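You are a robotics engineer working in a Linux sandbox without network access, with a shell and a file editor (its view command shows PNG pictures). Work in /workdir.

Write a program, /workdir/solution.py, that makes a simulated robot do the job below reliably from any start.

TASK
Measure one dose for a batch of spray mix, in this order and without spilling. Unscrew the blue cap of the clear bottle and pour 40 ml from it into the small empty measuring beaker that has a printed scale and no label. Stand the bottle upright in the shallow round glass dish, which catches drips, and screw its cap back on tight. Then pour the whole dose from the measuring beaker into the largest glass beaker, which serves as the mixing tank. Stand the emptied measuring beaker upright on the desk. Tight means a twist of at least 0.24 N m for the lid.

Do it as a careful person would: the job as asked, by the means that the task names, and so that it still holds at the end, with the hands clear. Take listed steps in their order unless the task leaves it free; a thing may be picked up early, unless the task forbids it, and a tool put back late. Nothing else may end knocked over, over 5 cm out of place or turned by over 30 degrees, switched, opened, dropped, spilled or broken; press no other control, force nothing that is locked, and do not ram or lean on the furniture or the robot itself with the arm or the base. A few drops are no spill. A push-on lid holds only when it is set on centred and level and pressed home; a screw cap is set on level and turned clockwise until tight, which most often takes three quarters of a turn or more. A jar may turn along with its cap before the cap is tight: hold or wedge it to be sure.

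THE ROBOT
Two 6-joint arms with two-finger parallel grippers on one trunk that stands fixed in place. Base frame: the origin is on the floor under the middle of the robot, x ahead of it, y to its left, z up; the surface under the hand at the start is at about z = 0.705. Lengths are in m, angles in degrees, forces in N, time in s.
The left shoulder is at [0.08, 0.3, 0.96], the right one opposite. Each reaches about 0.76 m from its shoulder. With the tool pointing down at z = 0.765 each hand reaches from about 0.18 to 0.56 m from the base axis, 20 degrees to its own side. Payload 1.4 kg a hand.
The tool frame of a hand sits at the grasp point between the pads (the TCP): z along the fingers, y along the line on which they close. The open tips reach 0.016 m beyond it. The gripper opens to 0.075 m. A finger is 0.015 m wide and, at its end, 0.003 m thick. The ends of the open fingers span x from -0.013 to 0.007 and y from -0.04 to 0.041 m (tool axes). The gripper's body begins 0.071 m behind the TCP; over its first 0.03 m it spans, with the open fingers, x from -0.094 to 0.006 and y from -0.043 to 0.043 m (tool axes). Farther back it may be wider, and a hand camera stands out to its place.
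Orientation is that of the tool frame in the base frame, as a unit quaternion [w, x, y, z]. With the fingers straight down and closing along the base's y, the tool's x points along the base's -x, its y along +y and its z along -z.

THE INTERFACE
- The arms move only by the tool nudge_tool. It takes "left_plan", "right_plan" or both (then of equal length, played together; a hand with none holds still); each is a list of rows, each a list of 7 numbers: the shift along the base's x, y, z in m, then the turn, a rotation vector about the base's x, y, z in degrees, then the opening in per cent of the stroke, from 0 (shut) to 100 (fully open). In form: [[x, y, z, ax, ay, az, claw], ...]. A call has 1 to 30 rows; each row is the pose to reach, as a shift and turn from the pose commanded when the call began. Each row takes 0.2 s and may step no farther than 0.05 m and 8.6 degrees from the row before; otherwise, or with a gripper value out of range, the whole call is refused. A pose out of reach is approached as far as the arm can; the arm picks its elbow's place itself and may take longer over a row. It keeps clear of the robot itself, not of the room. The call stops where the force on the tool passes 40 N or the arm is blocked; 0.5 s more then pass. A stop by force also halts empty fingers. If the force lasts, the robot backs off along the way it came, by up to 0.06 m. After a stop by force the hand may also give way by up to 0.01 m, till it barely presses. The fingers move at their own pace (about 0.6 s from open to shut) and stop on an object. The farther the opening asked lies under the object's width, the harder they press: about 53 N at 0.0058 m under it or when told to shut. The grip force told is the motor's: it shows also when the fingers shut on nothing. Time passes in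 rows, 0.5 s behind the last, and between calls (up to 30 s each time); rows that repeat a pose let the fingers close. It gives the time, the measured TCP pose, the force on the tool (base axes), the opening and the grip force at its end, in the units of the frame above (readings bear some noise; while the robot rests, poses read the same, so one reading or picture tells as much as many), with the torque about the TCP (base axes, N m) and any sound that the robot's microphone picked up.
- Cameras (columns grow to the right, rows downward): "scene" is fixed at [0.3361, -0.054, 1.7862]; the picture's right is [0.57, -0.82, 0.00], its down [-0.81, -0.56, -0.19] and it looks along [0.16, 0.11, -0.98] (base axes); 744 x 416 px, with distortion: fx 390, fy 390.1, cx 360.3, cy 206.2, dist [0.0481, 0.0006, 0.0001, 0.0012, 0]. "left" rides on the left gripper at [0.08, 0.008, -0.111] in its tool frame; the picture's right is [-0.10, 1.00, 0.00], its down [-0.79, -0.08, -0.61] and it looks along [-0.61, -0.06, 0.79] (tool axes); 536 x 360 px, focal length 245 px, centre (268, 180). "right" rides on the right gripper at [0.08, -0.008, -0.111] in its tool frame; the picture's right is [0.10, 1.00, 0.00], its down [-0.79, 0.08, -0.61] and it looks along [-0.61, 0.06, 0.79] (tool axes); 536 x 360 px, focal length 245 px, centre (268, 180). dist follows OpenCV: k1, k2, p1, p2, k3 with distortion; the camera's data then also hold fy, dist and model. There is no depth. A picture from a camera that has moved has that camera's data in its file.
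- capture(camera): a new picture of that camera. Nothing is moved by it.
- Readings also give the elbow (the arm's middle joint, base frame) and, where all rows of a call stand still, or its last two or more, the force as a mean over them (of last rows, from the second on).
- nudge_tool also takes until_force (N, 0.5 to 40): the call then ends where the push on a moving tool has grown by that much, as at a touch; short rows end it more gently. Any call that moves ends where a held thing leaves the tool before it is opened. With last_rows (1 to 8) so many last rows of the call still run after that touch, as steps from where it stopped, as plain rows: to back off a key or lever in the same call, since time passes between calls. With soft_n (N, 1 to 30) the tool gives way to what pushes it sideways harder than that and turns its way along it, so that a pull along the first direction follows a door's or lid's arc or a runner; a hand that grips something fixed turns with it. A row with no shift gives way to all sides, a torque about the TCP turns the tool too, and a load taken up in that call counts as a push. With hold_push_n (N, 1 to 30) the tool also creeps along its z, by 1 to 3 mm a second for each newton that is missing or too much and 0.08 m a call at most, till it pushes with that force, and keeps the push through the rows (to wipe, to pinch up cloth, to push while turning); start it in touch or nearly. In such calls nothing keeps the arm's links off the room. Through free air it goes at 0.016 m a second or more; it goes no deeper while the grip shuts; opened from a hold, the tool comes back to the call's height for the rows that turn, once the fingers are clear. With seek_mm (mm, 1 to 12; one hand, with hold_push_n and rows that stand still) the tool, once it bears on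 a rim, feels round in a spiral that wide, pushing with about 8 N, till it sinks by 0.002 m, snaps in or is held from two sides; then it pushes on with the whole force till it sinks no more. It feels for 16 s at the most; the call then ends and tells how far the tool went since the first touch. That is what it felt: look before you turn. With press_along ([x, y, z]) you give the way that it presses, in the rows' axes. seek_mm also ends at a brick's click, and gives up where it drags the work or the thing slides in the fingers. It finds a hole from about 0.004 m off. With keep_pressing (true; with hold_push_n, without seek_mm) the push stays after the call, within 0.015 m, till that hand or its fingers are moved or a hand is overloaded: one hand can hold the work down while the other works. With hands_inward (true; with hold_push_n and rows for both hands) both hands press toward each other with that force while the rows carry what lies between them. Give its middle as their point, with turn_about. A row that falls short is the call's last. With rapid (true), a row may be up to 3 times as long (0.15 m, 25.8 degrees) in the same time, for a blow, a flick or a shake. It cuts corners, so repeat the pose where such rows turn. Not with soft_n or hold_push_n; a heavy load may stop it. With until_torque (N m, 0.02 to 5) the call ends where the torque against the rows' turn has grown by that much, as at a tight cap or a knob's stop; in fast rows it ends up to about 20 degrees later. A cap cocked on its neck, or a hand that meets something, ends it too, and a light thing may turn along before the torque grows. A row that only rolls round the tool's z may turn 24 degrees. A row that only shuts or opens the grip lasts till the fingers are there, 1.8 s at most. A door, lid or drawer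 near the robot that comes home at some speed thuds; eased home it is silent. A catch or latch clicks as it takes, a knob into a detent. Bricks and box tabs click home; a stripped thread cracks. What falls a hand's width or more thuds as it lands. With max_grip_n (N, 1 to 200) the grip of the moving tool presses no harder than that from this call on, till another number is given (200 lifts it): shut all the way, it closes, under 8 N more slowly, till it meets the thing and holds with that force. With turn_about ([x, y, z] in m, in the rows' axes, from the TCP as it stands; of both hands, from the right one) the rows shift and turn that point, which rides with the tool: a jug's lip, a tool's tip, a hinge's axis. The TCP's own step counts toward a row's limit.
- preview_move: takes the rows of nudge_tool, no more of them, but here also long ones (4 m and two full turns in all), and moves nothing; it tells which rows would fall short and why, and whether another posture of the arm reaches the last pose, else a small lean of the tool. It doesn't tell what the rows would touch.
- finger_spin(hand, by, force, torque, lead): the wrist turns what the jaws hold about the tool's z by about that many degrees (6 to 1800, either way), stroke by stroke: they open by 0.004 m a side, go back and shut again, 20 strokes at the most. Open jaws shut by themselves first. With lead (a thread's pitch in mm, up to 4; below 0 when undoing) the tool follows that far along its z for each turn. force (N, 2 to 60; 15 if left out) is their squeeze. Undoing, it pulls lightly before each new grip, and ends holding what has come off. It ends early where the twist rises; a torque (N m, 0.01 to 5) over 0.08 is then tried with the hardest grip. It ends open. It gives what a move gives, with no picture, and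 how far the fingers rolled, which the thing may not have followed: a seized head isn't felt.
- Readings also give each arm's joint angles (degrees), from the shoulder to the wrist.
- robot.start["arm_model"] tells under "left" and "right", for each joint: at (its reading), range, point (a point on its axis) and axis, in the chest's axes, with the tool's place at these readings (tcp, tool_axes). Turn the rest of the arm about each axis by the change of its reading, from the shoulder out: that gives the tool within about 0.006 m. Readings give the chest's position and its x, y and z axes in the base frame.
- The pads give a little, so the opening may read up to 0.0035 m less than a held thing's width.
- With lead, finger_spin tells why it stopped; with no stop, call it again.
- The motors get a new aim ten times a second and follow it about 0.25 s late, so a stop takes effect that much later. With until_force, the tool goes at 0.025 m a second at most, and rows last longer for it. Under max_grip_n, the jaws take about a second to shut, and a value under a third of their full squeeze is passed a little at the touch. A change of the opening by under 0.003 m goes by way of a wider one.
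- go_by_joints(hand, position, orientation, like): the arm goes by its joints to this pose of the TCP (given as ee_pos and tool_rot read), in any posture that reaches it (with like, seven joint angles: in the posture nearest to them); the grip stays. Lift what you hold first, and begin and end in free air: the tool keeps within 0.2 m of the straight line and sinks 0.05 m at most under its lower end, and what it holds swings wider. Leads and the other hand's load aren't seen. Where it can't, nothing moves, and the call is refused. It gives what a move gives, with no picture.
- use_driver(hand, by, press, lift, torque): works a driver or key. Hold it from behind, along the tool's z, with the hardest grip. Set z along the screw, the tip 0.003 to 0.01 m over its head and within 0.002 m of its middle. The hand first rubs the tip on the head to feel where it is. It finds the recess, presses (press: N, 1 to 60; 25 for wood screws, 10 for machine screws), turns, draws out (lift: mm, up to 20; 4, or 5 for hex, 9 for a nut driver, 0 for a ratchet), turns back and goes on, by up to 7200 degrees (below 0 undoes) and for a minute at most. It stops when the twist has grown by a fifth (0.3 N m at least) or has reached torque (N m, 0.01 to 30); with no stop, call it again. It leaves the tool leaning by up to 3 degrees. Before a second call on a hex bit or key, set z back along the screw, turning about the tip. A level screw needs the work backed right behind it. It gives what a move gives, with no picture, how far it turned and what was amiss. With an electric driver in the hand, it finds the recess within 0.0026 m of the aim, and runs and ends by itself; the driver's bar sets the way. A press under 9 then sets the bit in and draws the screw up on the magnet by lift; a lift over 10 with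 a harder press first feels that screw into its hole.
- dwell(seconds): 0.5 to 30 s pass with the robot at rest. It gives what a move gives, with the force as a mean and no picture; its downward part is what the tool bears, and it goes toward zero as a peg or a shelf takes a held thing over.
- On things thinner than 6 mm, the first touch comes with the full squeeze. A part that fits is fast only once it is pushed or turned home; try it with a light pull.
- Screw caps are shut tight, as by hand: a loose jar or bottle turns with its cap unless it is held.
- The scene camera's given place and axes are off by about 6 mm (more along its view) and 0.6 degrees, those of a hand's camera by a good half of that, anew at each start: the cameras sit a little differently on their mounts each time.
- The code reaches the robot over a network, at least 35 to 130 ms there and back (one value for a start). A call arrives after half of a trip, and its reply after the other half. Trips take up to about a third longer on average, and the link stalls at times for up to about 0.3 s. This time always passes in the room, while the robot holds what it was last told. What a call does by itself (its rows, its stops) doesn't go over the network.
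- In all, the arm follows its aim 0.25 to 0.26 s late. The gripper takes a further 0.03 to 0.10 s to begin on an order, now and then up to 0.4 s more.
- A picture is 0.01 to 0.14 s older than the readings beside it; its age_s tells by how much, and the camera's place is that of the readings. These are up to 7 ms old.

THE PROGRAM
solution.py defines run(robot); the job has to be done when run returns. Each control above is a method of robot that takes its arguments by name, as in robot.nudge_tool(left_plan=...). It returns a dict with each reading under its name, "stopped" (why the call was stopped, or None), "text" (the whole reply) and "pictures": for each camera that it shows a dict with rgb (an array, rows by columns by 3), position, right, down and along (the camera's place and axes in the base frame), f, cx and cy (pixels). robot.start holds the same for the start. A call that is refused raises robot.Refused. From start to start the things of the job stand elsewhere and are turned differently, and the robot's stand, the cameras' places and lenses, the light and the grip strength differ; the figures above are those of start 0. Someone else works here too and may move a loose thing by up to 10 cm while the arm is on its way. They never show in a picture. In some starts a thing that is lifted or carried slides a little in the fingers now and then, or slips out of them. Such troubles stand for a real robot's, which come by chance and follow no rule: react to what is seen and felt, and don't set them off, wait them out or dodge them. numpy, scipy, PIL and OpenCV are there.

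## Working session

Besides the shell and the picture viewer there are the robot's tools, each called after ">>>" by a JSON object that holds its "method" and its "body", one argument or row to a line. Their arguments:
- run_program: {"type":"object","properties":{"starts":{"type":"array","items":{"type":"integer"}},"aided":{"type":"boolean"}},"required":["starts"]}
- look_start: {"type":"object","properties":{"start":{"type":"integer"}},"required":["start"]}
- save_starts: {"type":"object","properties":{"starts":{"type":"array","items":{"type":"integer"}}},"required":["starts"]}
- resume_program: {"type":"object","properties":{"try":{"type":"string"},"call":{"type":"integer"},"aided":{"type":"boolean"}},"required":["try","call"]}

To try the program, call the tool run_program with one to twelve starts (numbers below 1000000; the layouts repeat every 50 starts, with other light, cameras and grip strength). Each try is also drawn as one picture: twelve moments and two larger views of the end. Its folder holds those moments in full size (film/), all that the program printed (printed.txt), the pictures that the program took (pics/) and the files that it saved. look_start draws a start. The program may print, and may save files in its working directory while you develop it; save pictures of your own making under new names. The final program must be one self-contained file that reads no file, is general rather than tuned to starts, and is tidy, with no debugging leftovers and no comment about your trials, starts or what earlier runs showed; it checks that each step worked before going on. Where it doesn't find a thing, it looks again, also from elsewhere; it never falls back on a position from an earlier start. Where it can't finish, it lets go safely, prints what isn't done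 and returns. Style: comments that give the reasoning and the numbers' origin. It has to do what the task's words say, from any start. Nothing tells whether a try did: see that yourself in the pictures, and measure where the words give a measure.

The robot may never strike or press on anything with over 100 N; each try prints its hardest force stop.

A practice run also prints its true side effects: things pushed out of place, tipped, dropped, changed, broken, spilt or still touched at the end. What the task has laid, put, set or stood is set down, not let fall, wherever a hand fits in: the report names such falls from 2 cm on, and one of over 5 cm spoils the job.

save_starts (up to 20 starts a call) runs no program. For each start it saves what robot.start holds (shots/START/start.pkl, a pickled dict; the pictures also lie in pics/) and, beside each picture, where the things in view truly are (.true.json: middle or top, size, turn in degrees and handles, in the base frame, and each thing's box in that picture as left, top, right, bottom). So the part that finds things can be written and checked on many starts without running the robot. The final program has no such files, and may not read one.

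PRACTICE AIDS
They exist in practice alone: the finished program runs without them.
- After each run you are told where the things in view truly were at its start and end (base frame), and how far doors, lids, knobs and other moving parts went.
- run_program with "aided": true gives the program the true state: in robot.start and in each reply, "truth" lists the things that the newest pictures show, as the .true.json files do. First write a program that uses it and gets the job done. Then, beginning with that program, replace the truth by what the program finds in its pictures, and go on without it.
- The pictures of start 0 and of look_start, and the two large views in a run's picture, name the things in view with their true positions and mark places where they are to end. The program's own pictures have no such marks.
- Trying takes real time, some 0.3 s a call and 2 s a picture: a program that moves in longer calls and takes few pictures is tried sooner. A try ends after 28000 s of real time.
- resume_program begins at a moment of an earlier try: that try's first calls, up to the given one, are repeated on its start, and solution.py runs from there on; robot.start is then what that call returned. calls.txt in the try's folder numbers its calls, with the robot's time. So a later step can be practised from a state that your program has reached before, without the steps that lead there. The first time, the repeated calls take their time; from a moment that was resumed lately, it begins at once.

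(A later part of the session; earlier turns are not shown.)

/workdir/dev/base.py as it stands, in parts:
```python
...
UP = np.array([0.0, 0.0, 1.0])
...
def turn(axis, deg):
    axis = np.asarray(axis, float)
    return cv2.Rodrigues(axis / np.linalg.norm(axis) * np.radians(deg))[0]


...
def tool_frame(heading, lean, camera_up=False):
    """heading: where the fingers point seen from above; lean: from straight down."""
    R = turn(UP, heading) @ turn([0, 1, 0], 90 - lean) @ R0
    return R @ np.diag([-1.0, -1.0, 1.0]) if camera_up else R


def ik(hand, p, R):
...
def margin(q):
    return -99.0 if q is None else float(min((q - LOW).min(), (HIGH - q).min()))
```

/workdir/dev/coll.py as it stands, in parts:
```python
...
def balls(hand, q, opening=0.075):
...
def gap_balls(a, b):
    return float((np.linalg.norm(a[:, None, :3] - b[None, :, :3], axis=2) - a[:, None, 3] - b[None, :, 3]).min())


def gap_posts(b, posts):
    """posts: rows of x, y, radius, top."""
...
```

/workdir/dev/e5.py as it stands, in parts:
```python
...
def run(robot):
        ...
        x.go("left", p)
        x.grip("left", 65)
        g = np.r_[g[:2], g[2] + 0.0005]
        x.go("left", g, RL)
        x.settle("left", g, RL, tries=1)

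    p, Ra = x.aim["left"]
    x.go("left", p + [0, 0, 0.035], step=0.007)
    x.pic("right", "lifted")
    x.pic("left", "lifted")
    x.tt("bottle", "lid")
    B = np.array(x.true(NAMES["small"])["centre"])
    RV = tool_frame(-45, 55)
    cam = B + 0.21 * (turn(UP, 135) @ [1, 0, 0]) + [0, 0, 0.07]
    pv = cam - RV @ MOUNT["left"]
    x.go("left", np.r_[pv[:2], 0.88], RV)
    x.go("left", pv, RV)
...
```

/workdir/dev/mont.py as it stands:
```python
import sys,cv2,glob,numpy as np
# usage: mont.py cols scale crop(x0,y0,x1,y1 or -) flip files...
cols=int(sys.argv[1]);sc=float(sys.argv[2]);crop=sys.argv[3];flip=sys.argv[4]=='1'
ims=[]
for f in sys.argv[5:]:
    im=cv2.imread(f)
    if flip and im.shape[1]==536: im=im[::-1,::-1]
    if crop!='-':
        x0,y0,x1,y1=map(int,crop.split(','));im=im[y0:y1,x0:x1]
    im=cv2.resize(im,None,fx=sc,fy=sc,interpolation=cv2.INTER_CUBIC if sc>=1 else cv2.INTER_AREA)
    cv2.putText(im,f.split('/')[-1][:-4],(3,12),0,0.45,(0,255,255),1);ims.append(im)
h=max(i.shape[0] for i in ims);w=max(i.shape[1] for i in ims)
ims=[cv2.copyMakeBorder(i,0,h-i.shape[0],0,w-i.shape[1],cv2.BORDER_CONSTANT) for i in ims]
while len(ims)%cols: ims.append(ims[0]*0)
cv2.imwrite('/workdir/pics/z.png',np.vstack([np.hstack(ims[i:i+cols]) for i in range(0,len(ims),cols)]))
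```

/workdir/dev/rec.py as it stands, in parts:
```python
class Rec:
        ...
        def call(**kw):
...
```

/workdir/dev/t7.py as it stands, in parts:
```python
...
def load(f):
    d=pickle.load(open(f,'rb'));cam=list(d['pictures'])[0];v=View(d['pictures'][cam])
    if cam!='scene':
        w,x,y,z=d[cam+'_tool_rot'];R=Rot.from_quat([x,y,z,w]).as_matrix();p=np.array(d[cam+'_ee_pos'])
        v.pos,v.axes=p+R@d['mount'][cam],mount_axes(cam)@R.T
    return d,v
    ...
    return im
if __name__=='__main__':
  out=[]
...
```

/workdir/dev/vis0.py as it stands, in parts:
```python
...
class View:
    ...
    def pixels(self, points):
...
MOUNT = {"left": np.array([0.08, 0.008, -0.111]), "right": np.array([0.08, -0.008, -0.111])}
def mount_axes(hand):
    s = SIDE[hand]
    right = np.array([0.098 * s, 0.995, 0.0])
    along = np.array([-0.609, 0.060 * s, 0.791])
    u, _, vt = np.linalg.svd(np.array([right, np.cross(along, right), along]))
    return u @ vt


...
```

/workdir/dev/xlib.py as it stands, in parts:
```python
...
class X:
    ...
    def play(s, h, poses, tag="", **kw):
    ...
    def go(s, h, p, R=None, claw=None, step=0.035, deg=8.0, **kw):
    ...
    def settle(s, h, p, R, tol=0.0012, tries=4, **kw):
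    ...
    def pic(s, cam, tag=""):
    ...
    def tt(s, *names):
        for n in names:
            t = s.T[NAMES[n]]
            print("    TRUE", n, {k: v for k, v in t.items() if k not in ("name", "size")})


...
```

>>> {"method": "resume_program", "body": {
  "try": "005_start7",
  "call": 64,
  "aided": true
}}

```text
start 7: the program crashed; ended at 91 s after 38 calls; force stops 0; side effects: methanol bottle tipped; methanol bottle is still touched; methanol bottle/cap is still touched; picture: runs/006_start7/film.png
truly, at the start (base frame, m): working methanol bottle middle [0.38, -0.157, 0.771], turned -118.0 degrees; one hundred millilitre beaker middle [0.45, -0.02, 0.741], turned -90.0 degrees; petri dish middle [0.423, -0.32, 0.712], turned -28.0 degrees; large beaker middle [0.512, 0.293, 0.768], turned -79.0 degrees; preparation desk middle [0.7, 0.325, 0.354], turned -90.0 degrees; lid middle [0.38, -0.157, 0.833], turned -118.0 degrees; white bench wipe middle [0.644, 0.318, 0.708], its own corners [[0.57, 0.386, 0.708], [0.576, 0.249, 0.71], [0.714, 0.25, 0.708], [0.707, 0.388, 0.71]], 100% lying open; red-capped sample vial middle [0.62, 0.17, 0.725], turned -110.0 degrees; blank data disc middle [0.66, -0.25, 0.706], turned -107.0 degrees; green-capped standard vial middle [0.62, 0.13, 0.725], turned -101.0 degrees; sample vial middle [0.66, 0.17, 0.725], turned -72.0 degrees; sample vial middle [0.66, 0.15, 0.725], turned -85.0 degrees; white-capped blank vial middle [0.62, 0.09, 0.725], turned -74.0 degrees; sample vial middle [0.66, 0.13, 0.725], turned -98.0 degrees; solvent beaker middle [0.63, 0.52, 0.741], turned -90.0 degrees; vial rack of the day middle [0.64, 0.1, 0.714], turned -90.0 degrees
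truly, at the end (base frame, m): working methanol bottle middle [0.504, -0.079, 0.804], turned -135.0 degrees; one hundred millilitre beaker middle [0.45, -0.019, 0.741], turned -90.0 degrees; petri dish middle [0.423, -0.32, 0.712], turned -28.0 degrees; large beaker middle [0.512, 0.293, 0.768], turned -79.0 degrees; preparation desk middle [0.7, 0.325, 0.354], turned -90.0 degrees; lid middle [0.388, 0.027, 0.811], turned -177.0 degrees; extract beaker middle [0.66, -0.1, 0.735], turned -90.0 degrees; sample vial middle [0.66, 0.03, 0.725], turned -96.0 degrees; white-capped blank vial middle [0.62, 0.09, 0.725], turned -74.0 degrees; sample vial middle [0.66, 0.07, 0.725], turned -70.0 degrees; vial rack of the day middle [0.64, 0.1, 0.714], turned -90.0 degrees; sample vial middle [0.66, 0.09, 0.725], turned -107.0 degrees; blank data disc middle [0.66, -0.25, 0.706], turned -107.0 degrees; green-capped standard vial middle [0.62, 0.13, 0.725], turned -101.0 degrees; sample vial middle [0.66, 0.13, 0.725], turned -98.0 degrees; red-capped sample vial middle [0.62, 0.17, 0.725], turned -110.0 degrees
-14.8 -7.3 -25.3) (-1.8 4.7 0.1) q (26.3 36.9 112.0 -6.1 102.3 79.6) F (8.2 3.4 -6.4) T [0.05, 0.17, 0.01] o 0.0643 54.1  6.8s
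86 pic left t80 2.8s
87 pic right t80 1.9s
    TRUE bottle {'centre': [0.502, -0.078, 0.792], 'yaw': -132.0, 'tilt': 79, 'foot_top_z': [0.739, 0.845]}
88 r go t 84.8 (504.0 -72.7 795.0) lag (-14.9 -7.3 -25.3) (-2.1 4.9 0.3) q (27.2 36.3 112.5 -6.6 104.8 79.3) F (5.8 2.7 -5.8) T [0.07, 0.13, 0.06] o 0.0643 55.0  6.6s
89 pic left t82 2.0s
90 pic right t82 2.5s
    TRUE bottle {'centre': [0.502, -0.077, 0.795], 'yaw': -133.0, 'tilt': 81, 'foot_top_z': [0.745, 0.846]}
91 r go t 85.8 (505.3 -73.2 797.7) lag (-13.6 -7.9 -24.9) (-1.8 4.8 0.1) q (27.7 35.9 113.4 -8.3 106.4 78.9) F (7.8 2.7 -6.9) T [0.11, 0.28, -0.08] o 0.0643 54.7  6.7s
92 pic left t84 1.7s
93 pic right t84 1.9s
    TRUE bottle {'centre': [0.503, -0.078, 0.798], 'yaw': -134.0, 'tilt': 83, 'foot_top_z': [0.75, 0.846]}
94 r go t 86.8 (506.3 -74.0 801.0) lag (-11.2 -9.4 -23.5) (-1.9 4.4 -0.2) q (28.3 35.4 114.0 -9.4 108.7 78.0) F (4.5 1.2 -4.3) T [0.11, 0.14, 0.05] o 0.0643 54.5  6.4s
95 pic left t86 2.0s
96 pic right t86 1.9s
    TRUE bottle {'centre': [0.505, -0.079, 0.801], 'yaw': -134.0, 'tilt': 86, 'foot_top_z': [0.756, 0.847]}
97 r go t 87.8 (506.0 -73.8 803.7) lag (-9.0 -10.8 -21.8) (-1.6 4.2 -0.5) q (28.9 35.0 114.6 -10.4 110.4 77.4) F (6.2 1.3 -4.1) T [0.15, 0.23, 0.12] o 0.0643 54.5  6.8s
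98 pic left t88 2.6s
99 pic right t88 2.4s
    TRUE bottle {'centre': [0.504, -0.079, 0.804], 'yaw': -135.0, 'tilt': 87, 'foot_top_z': [0.76, 0.848]}
101 pic left dw 4.0s
Traceback (most recent call last):
  File "solution.py", line 502, in run
    x.play("right", [pose(t) for t in range(82, 40, -6)], "tilt")
    ~~~~~~^^^^^^^^^^^^^^^^^^^^^^^^^^^^^^^^^^^^^^^^^^^^^^^^^^^^^^^
  File "solution.py", line 339, in play
    r = s.call("nudge_tool", **{h + "_plan": rows}, **kw)
  File "solution.py", line 318, in call
    r = getattr(s.robot, name)(**kw)
  File "solution.py", line 274, in call
    r = getattr(s.robot, name)(**kw)
Refused: row 1 steps farther than a row can; nothing moved
```

```bash
cd /workdir/runs/006_start7; sed -n '/^64 /,$p' printed.txt | cut -c1-230 | head -42; ls *.png | tail -22; python3 /workdir/dev/mont.py 3 0.8 - 1 p066*.png p067*.png p070*.png p086*.png p095*.png p101*.png
```

```text
64 l twist t 67.3 (383.8 -159.9 842.6) lag (0.8 -0.4 5.2) (-0.1 0.1 -0.7) q (55.3 42.3 87.7 5.1 92.4 3.3) F (0.2 2.7 3.2) T [0.05, 0.01, -0.09] o 0.0324 54.8  0.0s
65 l go t 69.7 (382.5 -157.5 862.8) lag (-0.5 2.0 -9.6) (0.7 0.5 -0.4) q (55.4 40.3 85.7 9.8 92.7 3.6) F (4.7 -5.0 -2.0) T [0.03, 0.01, -0.13] o 0.0322 55.7  5.7s
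66 pic right lifted 1.1s
67 pic left lifted 1.7s
    TRUE bottle {'centre': [0.381, -0.156, 0.772], 'yaw': -119.0, 'tilt': 1, 'foot_top_z': [0.705, 0.839]}
    TRUE lid {'centre': [0.381, -0.154, 0.856], 'yaw': 176.0, 'tilt': 2, 'foot_top_z': [0.848, 0.865]}
68 l go t 71.7 (392.1 24.1 875.7) lag (-0.5 -2.0 -4.3) (0.6 0.6 0.4) q (38.1 11.7 133.2 -18.9 84.8 -3.8) F (4.4 -4.5 -1.0) T [0.04, 0.11, 0.09] o 0.0322 55.0  4.9s
69 l go t 72.6 (393.4 23.3 816.4) lag (0.8 -2.8 3.5) (0.0 -0.1 0.5) q (38.1 23.5 137.5 -35.9 84.7 -3.8) F (0.1 -1.6 3.7) T [0.09, 0.1, 0.07] o 0.0322 54.5  2.3s
70 pic left empty 1.7s
71 r go t 73.7 (376.6 -154.4 790.4) lag (-1.3 -1.2 -12.6) (-1.3 0.1 0.4) q (-2.4 51.9 107.1 40.2 35.8 67.3) F (1.5 -0.9 -6.4) T [0.16, -0.06, -0.01] o 0.0643 54.6  2.3s
72 r go t 75.3 (501.9 -79.2 789.0) lag (-3.5 -5.2 -12.2) (-3.2 -0.0 0.3) q (7.5 68.9 66.7 48.8 35.1 85.3) F (-8.9 0.1 -0.3) T [-0.09, -0.13, 0.04] o 0.0643 54.3  4.5s
73 r tilt t 78.5 (489.1 -78.1 768.9) lag (-12.9 -7.5 -20.7) (-1.5 4.1 -0.3) q (21.7 41.1 106.5 5.2 88.6 84.4) F (0.0 -0.4 -3.8) T [0.16, 0.04, 0.0] o 0.0643 54.8  8.3s
74 r go t 79.3 (499.8 -71.4 786.1) lag (-15.0 -8.4 -24.1) (-2.1 4.5 -0.1) q (22.1 39.4 106.7 2.9 89.1 84.3) F (2.2 1.2 -7.1) T [0.09, -0.01, -0.03] o 0.0643 54.5  2.8s
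75 r go t 80.0 (501.0 -70.7 788.2) lag (-16.0 -8.5 -25.5) (-2.4 4.5 -0.1) q (22.1 39.3 106.7 2.6 89.0 84.4) F (3.6 1.1 -4.4) T [0.01, 0.06, 0.03] o 0.0643 54.2  1.9s
    settled (-1.0 -0.1 -1.4)
76 r go t 80.8 (504.0 -71.4 786.9) lag (-15.0 -8.3 -23.8) (-2.0 4.6 -0.1) q (23.1 39.0 108.2 -0.5 92.7 82.9) F (3.3 2.1 -4.4) T [0.04, 0.13, 0.0] o 0.0643 54.3  1.8s
77 pic left t70 1.0s
78 pic right t70 1.1s
    TRUE bottle {'centre': [0.503, -0.077, 0.787], 'yaw': -129.0, 'tilt': 69, 'foot_top_z': [0.725, 0.849]}
79 r go t 81.9 (503.8 -72.1 784.7) lag (-14.7 -8.3 -24.6) (-1.9 4.8 -0.1) q (24.5 38.6 109.9 -3.4 96.8 81.7) F (6.2 1.9 -4.5) T [0.05, 0.13, -0.03] o 0.0643 54.9  4.7s
80 pic left t74 2.8s
81 pic right t74 2.2s
    TRUE bottle {'centre': [0.501, -0.076, 0.785], 'yaw': -130.0, 'tilt': 73, 'foot_top_z': [0.726, 0.843]}
82 r go t 82.9 (503.6 -71.2 789.0) lag (-15.0 -7.0 -24.7) (-1.7 4.6 -0.3) q (25.7 37.6 111.2 -5.0 100.0 81.1) F (5.1 1.7 -4.5) T [0.06, 0.16, 0.0] o 0.0643 54.4  7.0s
83 pic left t77 1.9s
84 pic right t77 2.1s
    TRUE bottle {'centre': [0.502, -0.076, 0.789], 'yaw': -131.0, 'tilt': 76, 'foot_top_z': [0.734, 0.845]}
85 r go t 83.8 (504.2 -72.9 791.9) lag (-14.8 -7.3 -25.3) (-1.8 4.7 0.1) q (26.3 36.9 112.0 -6.1 102.3 79.6) F (8.2 3.4 -6.4) T [0.05, 0.17, 0.01] o 0.0643 54.1  6.8s
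86 pic left t80 2.8s
87 pic right t80 1.9s
    TRUE bottle {'centre': [0.502, -0.078, 0.792], 'yaw': -132.0, 'tilt': 79, 'foot_top_z': [0.739, 0.845]}
88 r go t 84.8 (504.0 -72.7 795.0) lag (-14.9 -7.3 -25.3) (-2.1 4.9 0.3) q (27.2 36.3 112.5 -6.6 104.8 79.3) F (5.8 2.7 -5.8) T [0.07, 0.13, 0.06] o 0.0643 55.0  6.6s
89 pic left t82 2.0s
90 pic right t82 2.5s
    TRUE bottle {'centre': [0.502, -0.077, 0.795], 'yaw': -133.0, 'tilt': 81, 'foot_top_z': [0.745, 0.846]}
91 r go t 85.8 (505.3 -73.2 797.7) lag (-13.6 -7.9 -24.9) (-1.8 4.8 0.1) q (27.7 35.9 113.4 -8.3 106.4 78.9) F (7.8 2.7 -6.9) T [0.11, 0.28, -0.08] o 0.0643 54.7  6.7s
92 pic left t84 1.7s
93 pic right t84 1.9s
    TRUE bottle {'centre': [0.503, -0.078, 0.798], 'yaw': -134.0, 'tilt': 83, 'foot_top_z': [0.75, 0.846]}
94 r go t 86.8 (506.3 -74.0 801.0) lag (-11.2 -9.4 -23.5) (-1.9 4.4 -0.2) q (28.3 35.4 114.0 -9.4 108.7 78.0) F (4.5 1.2 -4.3) T [0.11, 0.14, 0.05] o 0.0643 54.5  6.4s
95 pic left t86 2.0s
96 pic right t86 1.9s
p056_left_tw.png
p058_right_pull.png
p066_right_lifted.png
p067_left_lifted.png
p070_left_empty.png
p077_left_t70.png
p078_right_t70.png
p080_left_t74.png
p081_right_t74.png
p083_left_t77.png
p084_right_t77.png
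p086_left_t80.png
p087_right_t80.png
p089_left_t82.png
p090_right_t82.png
p092_left_t84.png
p093_right_t84.png
p095_left_t86.png
p096_right_t86.png
p098_left_t88.png
p099_right_t88.png
p101_left_dw.png
```

View /workdir/pics/z.png

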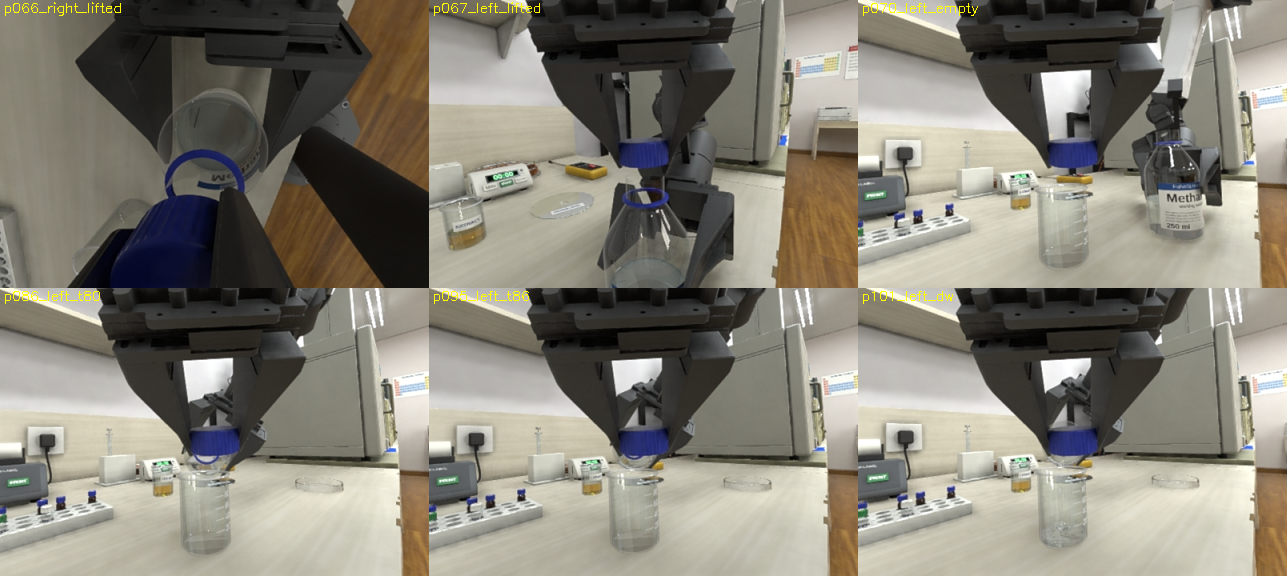

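```bash
cd /workdir/runs/006_start7; python3 /workdir/dev/mont.py 4 3.2 210,170,310,345 1 p070*.png p095*.png p098*.png p101*.png; cp /workdir/pics/z.png /workdir/pics/z1.png;  python3 /workdir/dev/mont.py 3 0.8 - 0 p078*.png p093*.png p099*.png
```

```text
(no output)
```

View /workdir/pics/z1.png

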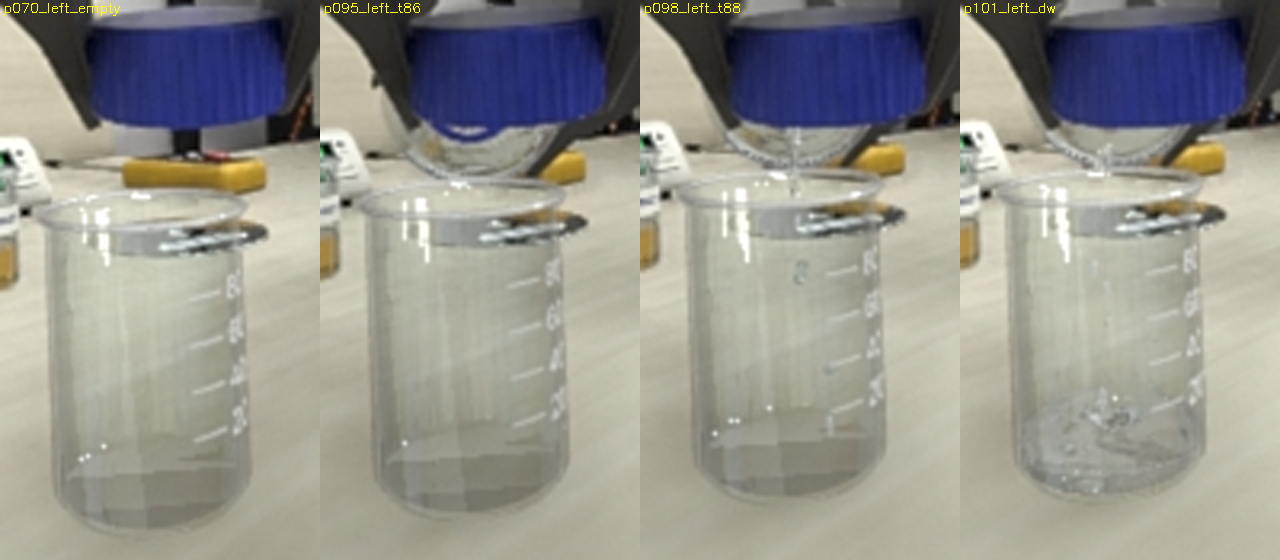

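View /workdir/pics/z.png

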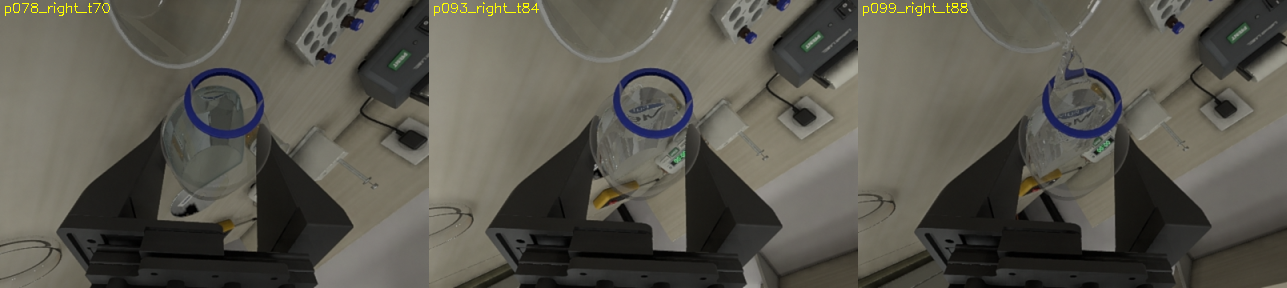

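View /workdir/pics/z.png

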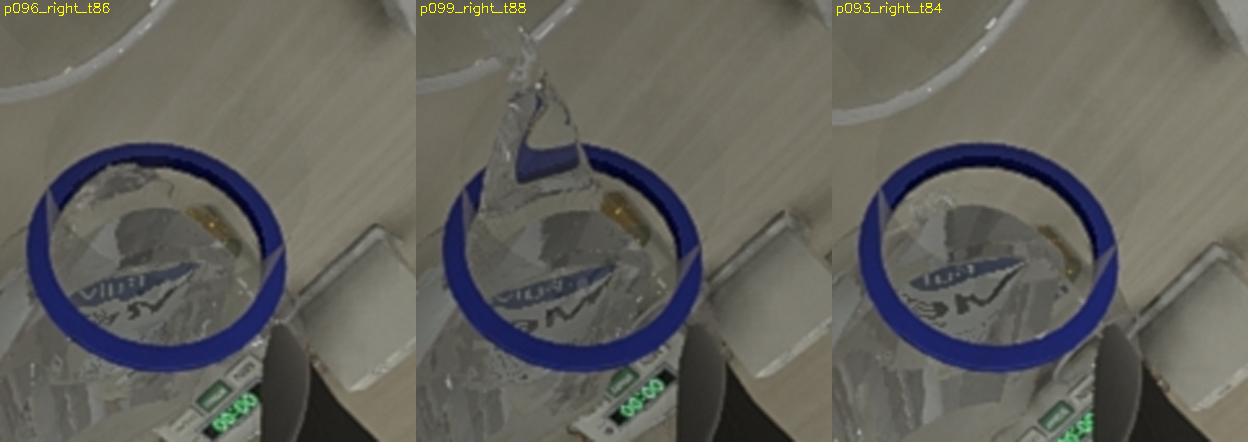

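```bash
cd /workdir/dev; cat > t9.py <<'E'
exec(open('base.py').read()+open('coll.py').read()+open('vis0.py').read())
import pickle
np.set_printoptions(precision=3,suppress=True)
d=pickle.load(open('../runs/006_start7/p101_left_dw.pkl','rb'))
qr=np.delete(d['right_joint angles'],2);ql=np.delete(d['left_joint angles'],2)
br=balls('right',qr,0.064)
print('gap',gap_balls(br,balls('left',ql,0.033)))
B=np.array([0.45,-0.02,0.727])
for az in (45,70,90,110,135,160,180,200):
  for el,dist in ((5,0.22),(15,0.22),(30,0.22),(45,0.24),(60,0.26)):
    best=None
    cam=B+dist*(turn(UP,az)@np.array([np.cos(np.radians(el)),0,np.sin(np.radians(el))]))
    for dh in (-30,-15,0,15,30):
      for lean in range(0,100,5):
       for up in (False,True):
        R=tool_frame(az+180+dh,lean,up);p=cam-R@MOUNT['left']
        c=(B-cam)@(mount_axes('left')@R.T).T
        u,v=c[:2]/c[2]*244.7+[268,180]
        if not(c[2]>0 and 45<v<(105 if abs(u-268)<100 else 170) and 50<u<486):continue
        q=ik('left',p,R)
        if margin(q)<8 or q[2]<25: continue
        b=balls('left',q,0.033)
        g=min(gap_balls(b,br),gap_posts(b,[[0.45,-0.02,0.03,0.777],[0.512,0.293,0.047,0.83]]),b[:,2].min()-0.72+0.03-0.021)
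        if best is None or g>best[0]:best=(round(g,3),dh,lean,up,round(margin(q)),p,int(u),int(v))
    print(az,el,best)
E
python3 t9.py
```

```text
gap -0.0036067448760218595
45 5 None
45 15 None
45 30 None
45 45 None
45 60 (0.015, 0, 10, False, 8, array([0.467, 0.008, 0.857]), 276, 101)
70 5 (0.031, 0, 65, False, 14, array([0.471, 0.062, 0.772]), 276, 101)
70 15 (0.037, 0, 65, False, 16, array([0.469, 0.056, 0.81 ]), 272, 51)
70 30 (0.053, 30, 50, False, 47, array([0.531, 0.023, 0.827]), 138, 45)
70 45 (0.039, 15, 35, False, 37, array([0.489, 0.011, 0.852]), 221, 51)
70 60 (0.037, 0, 50, True, 20, array([0.49 , 0.068, 0.82 ]), 276, 101)
90 5 (np.float64(0.034), 30, 55, False, 55, array([0.511, 0.077, 0.748]), 142, 154)
90 15 (0.046, 30, 45, False, 61, array([0.511, 0.072, 0.762]), 146, 148)
90 30 (0.055, 30, 50, False, 60, array([0.511, 0.048, 0.827]), 138, 45)
90 45 (0.05, 30, 30, False, 55, array([0.505, 0.038, 0.841]), 172, 66)
90 60 (0.037, -30, 45, True, 16, array([0.446, 0.087, 0.817]), 210, 100)
110 5 (np.float64(0.034), -30, 55, False, 36, array([0.343, 0.053, 0.748]), 427, 130)
110 15 (0.06, 30, 65, False, 36, array([0.475, 0.087, 0.81 ]), 122, 55)
110 30 (0.054, 30, 50, False, 57, array([0.484, 0.065, 0.827]), 138, 45)
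110 45 (0.054, 30, 30, False, 65, array([0.482, 0.053, 0.841]), 172, 66)
110 60 (0.055, -30, 45, True, 26, array([0.41 , 0.079, 0.817]), 210, 100)
135 5 (np.float64(0.034), 30, 55, False, 36, array([0.425, 0.092, 0.748]), 142, 154)
135 15 (0.041, 30, 65, False, 30, array([0.427, 0.088, 0.81 ]), 122, 55)
135 30 (0.027, 30, 25, False, 68, array([0.429, 0.076, 0.77 ]), 165, 161)
135 45 (0.034, 30, 30, False, 68, array([0.448, 0.06 , 0.841]), 172, 66)
135 60 (0.05, 30, 15, False, 34, array([0.458, 0.037, 0.866]), 204, 66)
160 5 (0.028, -30, 70, False, 12, array([ 0.323, -0.051,  0.783]), 433, 56)
160 15 (0.016, 30, 65, False, 34, array([0.384, 0.068, 0.81 ]), 122, 55)
160 30 (0.001, 30, 25, False, 67, array([0.39 , 0.058, 0.77 ]), 165, 161)
160 45 (0.012, 30, 30, False, 59, array([0.415, 0.052, 0.841]), 172, 66)
160 60 (0.035, 30, 40, True, 8, array([0.336, 0.034, 0.816]), 344, 61)
180 5 (np.float64(0.034), -30, 55, False, 53, array([ 0.345, -0.095,  0.748]), 427, 130)
180 15 (0.03, -30, 60, False, 52, array([ 0.351, -0.095,  0.798]), 427, 49)
180 30 (-0.007, -30, 25, False, 66, array([ 0.359, -0.087,  0.77 ]), 402, 141)
180 45 (np.float64(0.037), 15, 55, True, 24, array([ 0.322, -0.001,  0.768]), 324, 50)
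180 60 (0.039, 15, 40, True, 20, array([ 0.328, -0.01 ,  0.816]), 309, 51)
200 5 (np.float64(0.034), -30, 60, False, 43, array([ 0.377, -0.126,  0.76 ]), 427, 106)
200 15 (0.012, -30, 60, False, 44, array([ 0.383, -0.124,  0.798]), 427, 49)
200 30 (-0.01, 0, 40, False, 48, array([ 0.398, -0.047,  0.803]), 276, 101)
200 45 (np.float64(0.037), -15, 55, True, 8, array([ 0.335, -0.066,  0.768]), 222, 61)
200 60 (0.018, 0, 50, True, 27, array([ 0.357, -0.045,  0.82 ]), 276, 101)
```

```bash
cd /workdir/dev; python3 - <<'E'
s=open('e5.py').read()
i=s.index('    x.pic("right", "lifted")')
s=s[:i]+'''    B = np.array([0.45, -0.02, 0.727])

    def view(az, el, dh, lean, dist=0.22):
        cam = B + dist * (turn(UP, az) @ np.array([np.cos(np.radians(el)), 0, np.sin(np.radians(el))]))
        R = tool_frame(az + 180 + dh, lean)
        return cam - R @ MOUNT["left"], R
    p, R = view(90, 15, 30, 55)
    x.go("left", [0.45, 0.08, 0.89], R)
    x.go("left", p, R)
    x.pic("left", "empty")
    b = np.array([0.381, -0.156])
    p0, Rr = x.pose("right")
    d = turn(UP, 135) @ [1, 0, 0]
    ax = np.cross(UP, d)
    lip = np.r_[b[:2], 0.838] + 0.013 * d - p0

    def pose(t):
        Q = turn(ax, t)
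        zl = max(0.795, 0.745 + 0.133 * np.cos(np.radians(t)) + 0.02 * np.sin(np.radians(t)))
        back = 0.006 + 0.06 * max(0, 1 - t / 60)
        return np.r_[B[:2], zl] - back * d - Q @ lip, Q @ Rr
    x.go("right", x.aim["right"][0] + [0, 0, 0.045])
    x.go("right", *pose(0))
    x.play("right", [(pose(t)[0] + np.array([0.01, 0.005, 0.02]) * t / 80, pose(t)[1]) for t in range(5, 81, 5)], "tilt")
    x.settle("right", *pose(82), tries=2)

    def to(t, wait):
        pa, Ra = x.aim["right"]
        p1, R1 = x.pose("right")
        p, R = pose(t)
        x.play("right", [(pa + p - p1, R @ R1.T @ Ra)] * wait, "t%d" % t)
    for t in (85, 87, 88, 89, 90, 91, 92):
        to(t, 6 if t > 86 else 1)
        x.pic("left", "t%d" % t)
        x.pic("right", "t%d" % t)
        x.tt("bottle")
    for k in range(3):
        x.call("dwell", seconds=1.5)
        x.pic("left", "dw")
        x.pic("right", "dw")
    for t in (85, 78):
        to(t, 1)
        x.pic("left", "back")
    pa, Ra = x.aim["right"]
    p1, R1 = pose(78)
    x.play("right", [(pose(t)[0] + pa - p1, pose(t)[1] @ R1.T @ Ra) for t in range(72, -1, -6)], "tilt")
    x.pic("left", "calm15")
    x.go("right", x.aim["right"][0] + [0, -0.08, 0])
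    x.pic("left", "calm15")
    x.pic("right", "calm")
    for az, el, dh, lean in ((90, 5, 30, 62), (90, 30, 30, 40), (90, 45, 15, 28), (135, 30, 0, 42), (135, 15, 0, 58), (135, 5, 0, 68), (170, 5, 0, 68), (170, 20, 0, 55)):
        x.go("left", *view(az, el, dh, lean))
        x.pic("left", "v%d_%d" % (az, el))
    x.pic("scene", "end")
'''
open('e6.py','w').write(s)
E
cat base.py vis0.py coll.py rec.py xlib.py e6.py > ../solution.py
```

```text
(no output)
```

>>> {"method": "resume_program", "body": {
  "try": "005_start7",
  "call": 64,
  "aided": true
}}

```text
start 7: the program ran to its end; ended at 118 s after 65 calls; force stops 0; side effects: methanol bottle is still touched; methanol bottle/cap is still touched; picture: runs/007_start7/film.png
truly, at the start (base frame, m): working methanol bottle middle [0.38, -0.157, 0.771], turned -118.0 degrees; one hundred millilitre beaker middle [0.45, -0.02, 0.741], turned -90.0 degrees; petri dish middle [0.423, -0.32, 0.712], turned -28.0 degrees; large beaker middle [0.512, 0.293, 0.768], turned -79.0 degrees; preparation desk middle [0.7, 0.325, 0.354], turned -90.0 degrees; lid middle [0.38, -0.157, 0.833], turned -118.0 degrees; white bench wipe middle [0.644, 0.318, 0.708], its own corners [[0.57, 0.386, 0.708], [0.576, 0.249, 0.71], [0.714, 0.25, 0.708], [0.707, 0.388, 0.71]], 100% lying open; red-capped sample vial middle [0.62, 0.17, 0.725], turned -110.0 degrees; blank data disc middle [0.66, -0.25, 0.706], turned -107.0 degrees; green-capped standard vial middle [0.62, 0.13, 0.725], turned -101.0 degrees; sample vial middle [0.66, 0.17, 0.725], turned -72.0 degrees; sample vial middle [0.66, 0.15, 0.725], turned -85.0 degrees; white-capped blank vial middle [0.62, 0.09, 0.725], turned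 -74.0 degrees; sample vial middle [0.66, 0.13, 0.725], turned -98.0 degrees; solvent beaker middle [0.63, 0.52, 0.741], turned -90.0 degrees; vial rack of the day middle [0.64, 0.1, 0.714], turned -90.0 degrees
truly, at the end (base frame, m): working methanol bottle middle [0.519, -0.152, 0.82], turned -123.0 degrees; one hundred millilitre beaker middle [0.45, -0.02, 0.741], turned -90.0 degrees; petri dish middle [0.423, -0.32, 0.712], turned -28.0 degrees; large beaker middle [0.512, 0.293, 0.768], turned -79.0 degrees; preparation desk middle [0.7, 0.325, 0.354], turned -90.0 degrees; lid middle [0.376, -0.012, 0.794], turned -143.0 degrees; extract beaker middle [0.66, -0.1, 0.735], turned -90.0 degrees; blank data disc middle [0.66, -0.25, 0.706], turned -107.0 degrees; sample vial middle [0.66, 0.03, 0.725], turned -96.0 degrees; white-capped blank vial middle [0.62, 0.09, 0.725], turned -74.0 degrees; sample vial middle [0.66, 0.07, 0.725], turned -70.0 degrees; green-capped standard vial middle [0.62, 0.13, 0.725], turned -101.0 degrees; sample vial middle [0.66, 0.09, 0.725], turned -107.0 degrees; vial rack of the day middle [0.64, 0.1, 0.714], turned -90.0 degrees; timer min key middle [0.806, -0.17, 0.736], slid to -0.0 (shut 0.0, open 0.002); timer start key middle [0.806, -0.2, 0.736], slid to -0.0 (shut 0.0, open 0.002)
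truly, parts that move: timer min key slides from 0 (shut) to 2 (open) mm: -0 at the start, -0 to -0 on the way, -0 at the end; timer start key slides from 0 (shut) to 2 (open) mm: -0 at the start, -0 to -0 on the way, -0 at the end
: [0.765, 0.85]}
96 pic left dw 3.1s
97 pic right dw 2.8s
99 pic left dw 3.8s
100 pic right dw 2.4s
102 pic left dw 2.5s
103 pic right dw 2.0s
104 r t85 t 101.5 (500.8 -71.1 804.2) lag (-15.4 -5.8 -19.3) (-2.2 3.2 0.5) q (29.1 34.4 114.9 -9.1 109.5 79.1) F (-3.6 -1.1 -3.4) T [0.01, -0.05, 0.0] o 0.0642 54.3  7.9s
105 pic left back 1.9s
106 r t78 t 102.3 (506.6 -69.8 799.2) lag (-11.3 -4.5 -10.3) (-1.6 2.2 0.3) q (26.2 36.3 111.1 -4.6 101.5 81.7) F (-2.0 -1.1 0.0) T [-0.01, 0.03, 0.03] o 0.0642 54.1  6.9s
107 pic left back 2.2s
108 r tilt t 105.6 (516.1 -68.2 818.3) lag (-3.3 -1.4 -12.2) (-2.9 0.3 -0.1) q (8.6 63.4 70.3 43.2 35.4 94.2) F (-11.5 1.5 0.0) T [-0.17, -0.09, -0.04] o 0.0642 54.4  29.9s
109 pic left calm15 3.4s
110 r go t 106.9 (516.6 -148.1 821.0) lag (-2.8 -1.3 -9.5) (-2.3 0.4 0.3) q (-1.1 67.0 62.9 61.1 35.5 77.0) F (-8.0 1.9 0.1) T [-0.02, -0.02, 0.0] o 0.0642 54.2  5.3s
111 pic left calm15 2.1s
112 pic right calm 1.7s
113 l go t 107.9 (513.5 76.4 768.4) lag (2.6 -1.4 3.7) (0.4 -0.6 0.4) q (16.5 46.3 115.2 -35.5 53.2 -24.3) F (0.4 0.9 2.6) T [0.11, 0.07, 0.04] o 0.0322 54.8  2.9s
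114 pic left v90_5 1.7s
115 l go t 109.2 (506.4 53.9 795.8) lag (-3.0 2.2 -7.6) (0.1 1.0 0.1) q (24.0 43.0 94.3 9.3 67.7 -28.8) F (-2.6 1.5 -1.2) T [-0.08, -0.1, -0.06] o 0.0322 54.5  4.2s
116 pic left v90_30 1.6s
117 l go t 110.4 (474.1 16.0 826.5) lag (0.1 1.1 4.4) (-0.7 -0.3 0.4) q (31.2 44.8 78.6 34.7 70.8 -39.6) F (-4.3 2.9 1.1) T [-0.06, 0.0, 0.09] o 0.0322 54.5  3.4s
118 pic left v90_45 1.8s
119 l go t 112.1 (403.9 16.7 803.1) lag (-0.3 2.2 -4.9) (0.5 0.6 0.0) q (38.3 28.1 121.2 -10.2 85.5 -5.0) F (5.9 -2.6 -2.5) T [0.08, 0.12, -0.08] o 0.0322 54.9  4.5s
120 pic left v135_30 2.6s
121 l go t 113.4 (392.7 25.5 797.0) lag (2.1 -2.6 4.0) (0.1 -0.5 -0.0) q (37.6 28.8 140.7 -47.5 83.9 -4.3) F (0.4 -1.2 1.1) T [0.13, 0.06, 0.01] o 0.0322 54.4  2.9s
122 pic left v135_15 1.5s
123 l go t 114.5 (384.5 33.4 781.2) lag (1.2 -2.0 2.4) (0.3 -0.3 0.0) q (36.9 39.7 148.2 -75.8 82.7 -3.5) F (0.1 -1.4 2.7) T [0.14, 0.07, 0.04] o 0.0322 55.2  2.3s
124 pic left v135_5 1.4s
125 l go t 116.2 (363.9 -12.1 781.2) lag (0.3 0.8 2.4) (-0.2 -0.1 -0.2) q (59.7 40.2 135.2 -53.9 134.8 23.5) F (-0.6 4.5 3.1) T [-0.08, -0.02, -0.09] o 0.0321 54.5  4.4s
126 pic left v170_5 1.5s
127 l go t 117.3 (377.1 -13.4 799.4) lag (-2.7 2.3 -4.7) (0.8 -0.1 -0.3) q (54.9 31.5 125.5 -22.0 125.5 29.1) F (-0.2 0.2 -4.4) T [-0.03, -0.1, -0.04] o 0.0322 54.5  3.1s
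128 pic left v170_20 1.4s
129 pic scene end 1.9s
```

```bash
cd /workdir/runs/007_start7; grep -A1 -E "^[0-9]+ r t[0-9]|TRUE" printed.txt | grep -E " r t|TRUE" | tail -18 | cut -c1-200; ls p*left*.png | tail -26 | tr '\n' ' '
```

```text
    TRUE bottle {'centre': [0.381, -0.156, 0.772], 'yaw': -119.0, 'tilt': 1, 'foot_top_z': [0.705, 0.839]}
    TRUE lid {'centre': [0.382, -0.156, 0.836], 'yaw': 117.0, 'tilt': 1, 'foot_top_z': [0.828, 0.845]}
74 r t85 t 81.9 (502.9 -71.3 799.1) lag (-15.2 -7.1 -25.8) (-1.8 4.6 0.4) q (28.3 35.5 113.9 -8.6 107.4 78.2) F (5.0 2.1 -5.3) T [0.05, 0.09, 0.01] o 0.0643 54.7  6.3s
    TRUE bottle {'centre': [0.501, -0.076, 0.799], 'yaw': -133.0, 'tilt': 84, 'foot_top_z': [0.752, 0.847]}
77 r t87 t 83.9 (502.0 -71.4 799.7) lag (-15.7 -7.4 -26.9) (-2.0 4.8 0.3) q (29.2 35.3 114.3 -9.2 110.0 77.9) F (2.5 1.2 -4.8) T [0.08, 0.11, 0.02] o 0.0643 54.9  17.7s
    TRUE bottle {'centre': [0.5, -0.076, 0.8], 'yaw': -134.0, 'tilt': 86, 'foot_top_z': [0.755, 0.845]}
80 r t88 t 85.8 (502.4 -70.6 801.5) lag (-15.7 -7.0 -27.4) (-2.1 5.0 0.4) q (29.6 35.2 114.4 -9.6 110.8 77.4) F (3.0 1.3 -4.2) T [0.06, 0.1, 0.01] o 0.0643 54.3  22.5s
    TRUE bottle {'centre': [0.5, -0.075, 0.802], 'yaw': -134.0, 'tilt': 87, 'foot_top_z': [0.758, 0.846]}
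83 r t89 t 87.8 (503.8 -70.3 804.0) lag (-14.2 -6.4 -26.6) (-2.0 4.8 0.4) q (29.8 34.9 114.9 -10.9 111.6 77.0) F (3.0 1.8 -4.9) T [0.03, 0.09, 0.0] o 0.0643 53.9  27.1s
    TRUE bottle {'centre': [0.502, -0.075, 0.804], 'yaw': -135.0, 'tilt': 88, 'foot_top_z': [0.762, 0.847]}
86 r t90 t 89.8 (502.9 -70.8 804.9) lag (-13.4 -6.5 -26.0) (-1.8 4.6 0.4) q (30.1 34.6 115.4 -11.4 112.5 76.7) F (1.9 0.0 -5.4) T [0.09, 0.01, 0.04] o 0.0643 54.4  29.2s
    TRUE bottle {'centre': [0.501, -0.075, 0.805], 'yaw': -135.0, 'tilt': 89, 'foot_top_z': [0.764, 0.847]}
89 r t91 t 91.7 (502.6 -70.7 806.2) lag (-12.9 -6.5 -25.3) (-1.9 4.6 0.4) q (30.6 34.5 115.5 -11.5 113.7 76.2) F (2.8 1.8 -4.1) T [0.04, 0.06, 0.02] o 0.0643 54.1  29.4s
    TRUE bottle {'centre': [0.5, -0.075, 0.806], 'yaw': -135.0, 'tilt': 91, 'foot_top_z': [0.765, 0.848]}
92 r t92 t 93.7 (501.4 -70.0 806.7) lag (-13.4 -6.0 -25.2) (-1.9 4.6 0.6) q (31.0 34.4 116.0 -12.3 114.6 75.9) F (3.8 1.3 -4.5) T [0.02, 0.09, 0.01] o 0.0643 53.7  34.8s
    TRUE bottle {'centre': [0.499, -0.074, 0.807], 'yaw': -136.0, 'tilt': 91, 'foot_top_z': [0.765, 0.85]}
104 r t85 t 101.5 (500.8 -71.1 804.2) lag (-15.4 -5.8 -19.3) (-2.2 3.2 0.5) q (29.1 34.4 114.9 -9.1 109.5 79.1) F (-3.6 -1.1 -3.4) T [0.01, -0.05, 0.0] o 0.0642 54.3  7.9s
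106 r t78 t 102.3 (506.6 -69.8 799.2) lag (-11.3 -4.5 -10.3) (-1.6 2.2 0.3) q (26.2 36.3 111.1 -4.6 101.5 81.7) F (-2.0 -1.1 0.0) T [-0.01, 0.03, 0.03] o 0.0642 54.1  6.9s
p038_left_tw.png p047_left_tw.png p056_left_tw.png p068_left_empty.png p075_left_t85.png p078_left_t87.png p081_left_t88.png p084_left_t89.png p087_left_t90.png p090_left_t91.png p093_left_t92.png p096_left_dw.png p099_left_dw.png p102_left_dw.png p105_left_back.png p107_left_back.png p109_left_calm15.png p111_left_calm15.png p114_left_v90_5.png p116_left_v90_30.png p118_left_v90_45.png p120_left_v135_30.png p122_left_v135_15.png p124_left_v135_5.png p126_left_v170_5.png p128_left_v170_20.png 
```

```bash
cd /workdir/runs/007_start7; cat > /workdir/dev/t10.py <<'E'
import sys,pickle,glob
exec(open('/workdir/dev/base.py').read()+open('/workdir/dev/vis0.py').read())
def load(f):
    d=pickle.load(open(f,'rb'));cam=list(d['pictures'])[0];v=View(d['pictures'][cam])
    if cam!='scene':
        w,x,y,z=d[cam+'_tool_rot'];R=Rot.from_quat([x,y,z,w]).as_matrix()
        v.pos,v.axes=np.array(d[cam+'_ee_pos'])+R@d['mount'][cam],mount_axes(cam)@R.T
    return v,d
def look_at(v,c,size=(240,330),scale=0.00033):
    a=c-v.pos;a/=np.linalg.norm(a);r=np.cross(a,UP);r/=np.linalg.norm(r);u=np.cross(r,a)
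    X,Y=np.meshgrid(np.arange(size[0])-size[0]/2,size[1]/2-np.arange(size[1]))
    px=v.pixels(c+scale*(X[...,None]*r+Y[...,None]*u)).astype(np.float32)
    return cv2.remap(v.rgb,px[...,0],px[...,1],cv2.INTER_CUBIC)
if __name__=='__main__':
    cols=int(sys.argv[1]);ims=[]
    for f in sys.argv[2:]:
        v,d=load(f);c=np.array(d['T']['one hundred millilitre beaker']['centre'])
        im=np.clip(look_at(v,c),0,255).astype(np.uint8)[...,::-1].copy()
        cv2.putText(im,f.split('/')[-1][:-4],(3,12),0,0.45,(0,0,255),1);ims.append(im)
    while len(ims)%cols: ims.append(ims[0]*0)
    cv2.imwrite('/workdir/pics/z.png',np.vstack([np.hstack(ims[i:i+cols]) for i in range(0,len(ims),cols)]))
E
python3 /workdir/dev/t10.py 6 p068*.pkl p078*.pkl p081*.pkl p084*.pkl p087*.pkl p090*.pkl p093*.pkl p096*.pkl p099*.pkl p102*.pkl p107*.pkl p111*.pkl; cp /workdir/pics/z.png /workdir/pics/z1.png; python3 /workdir/dev/t10.py 4 p1[12]*left_v*.pkl
```

```text
(no output)
```

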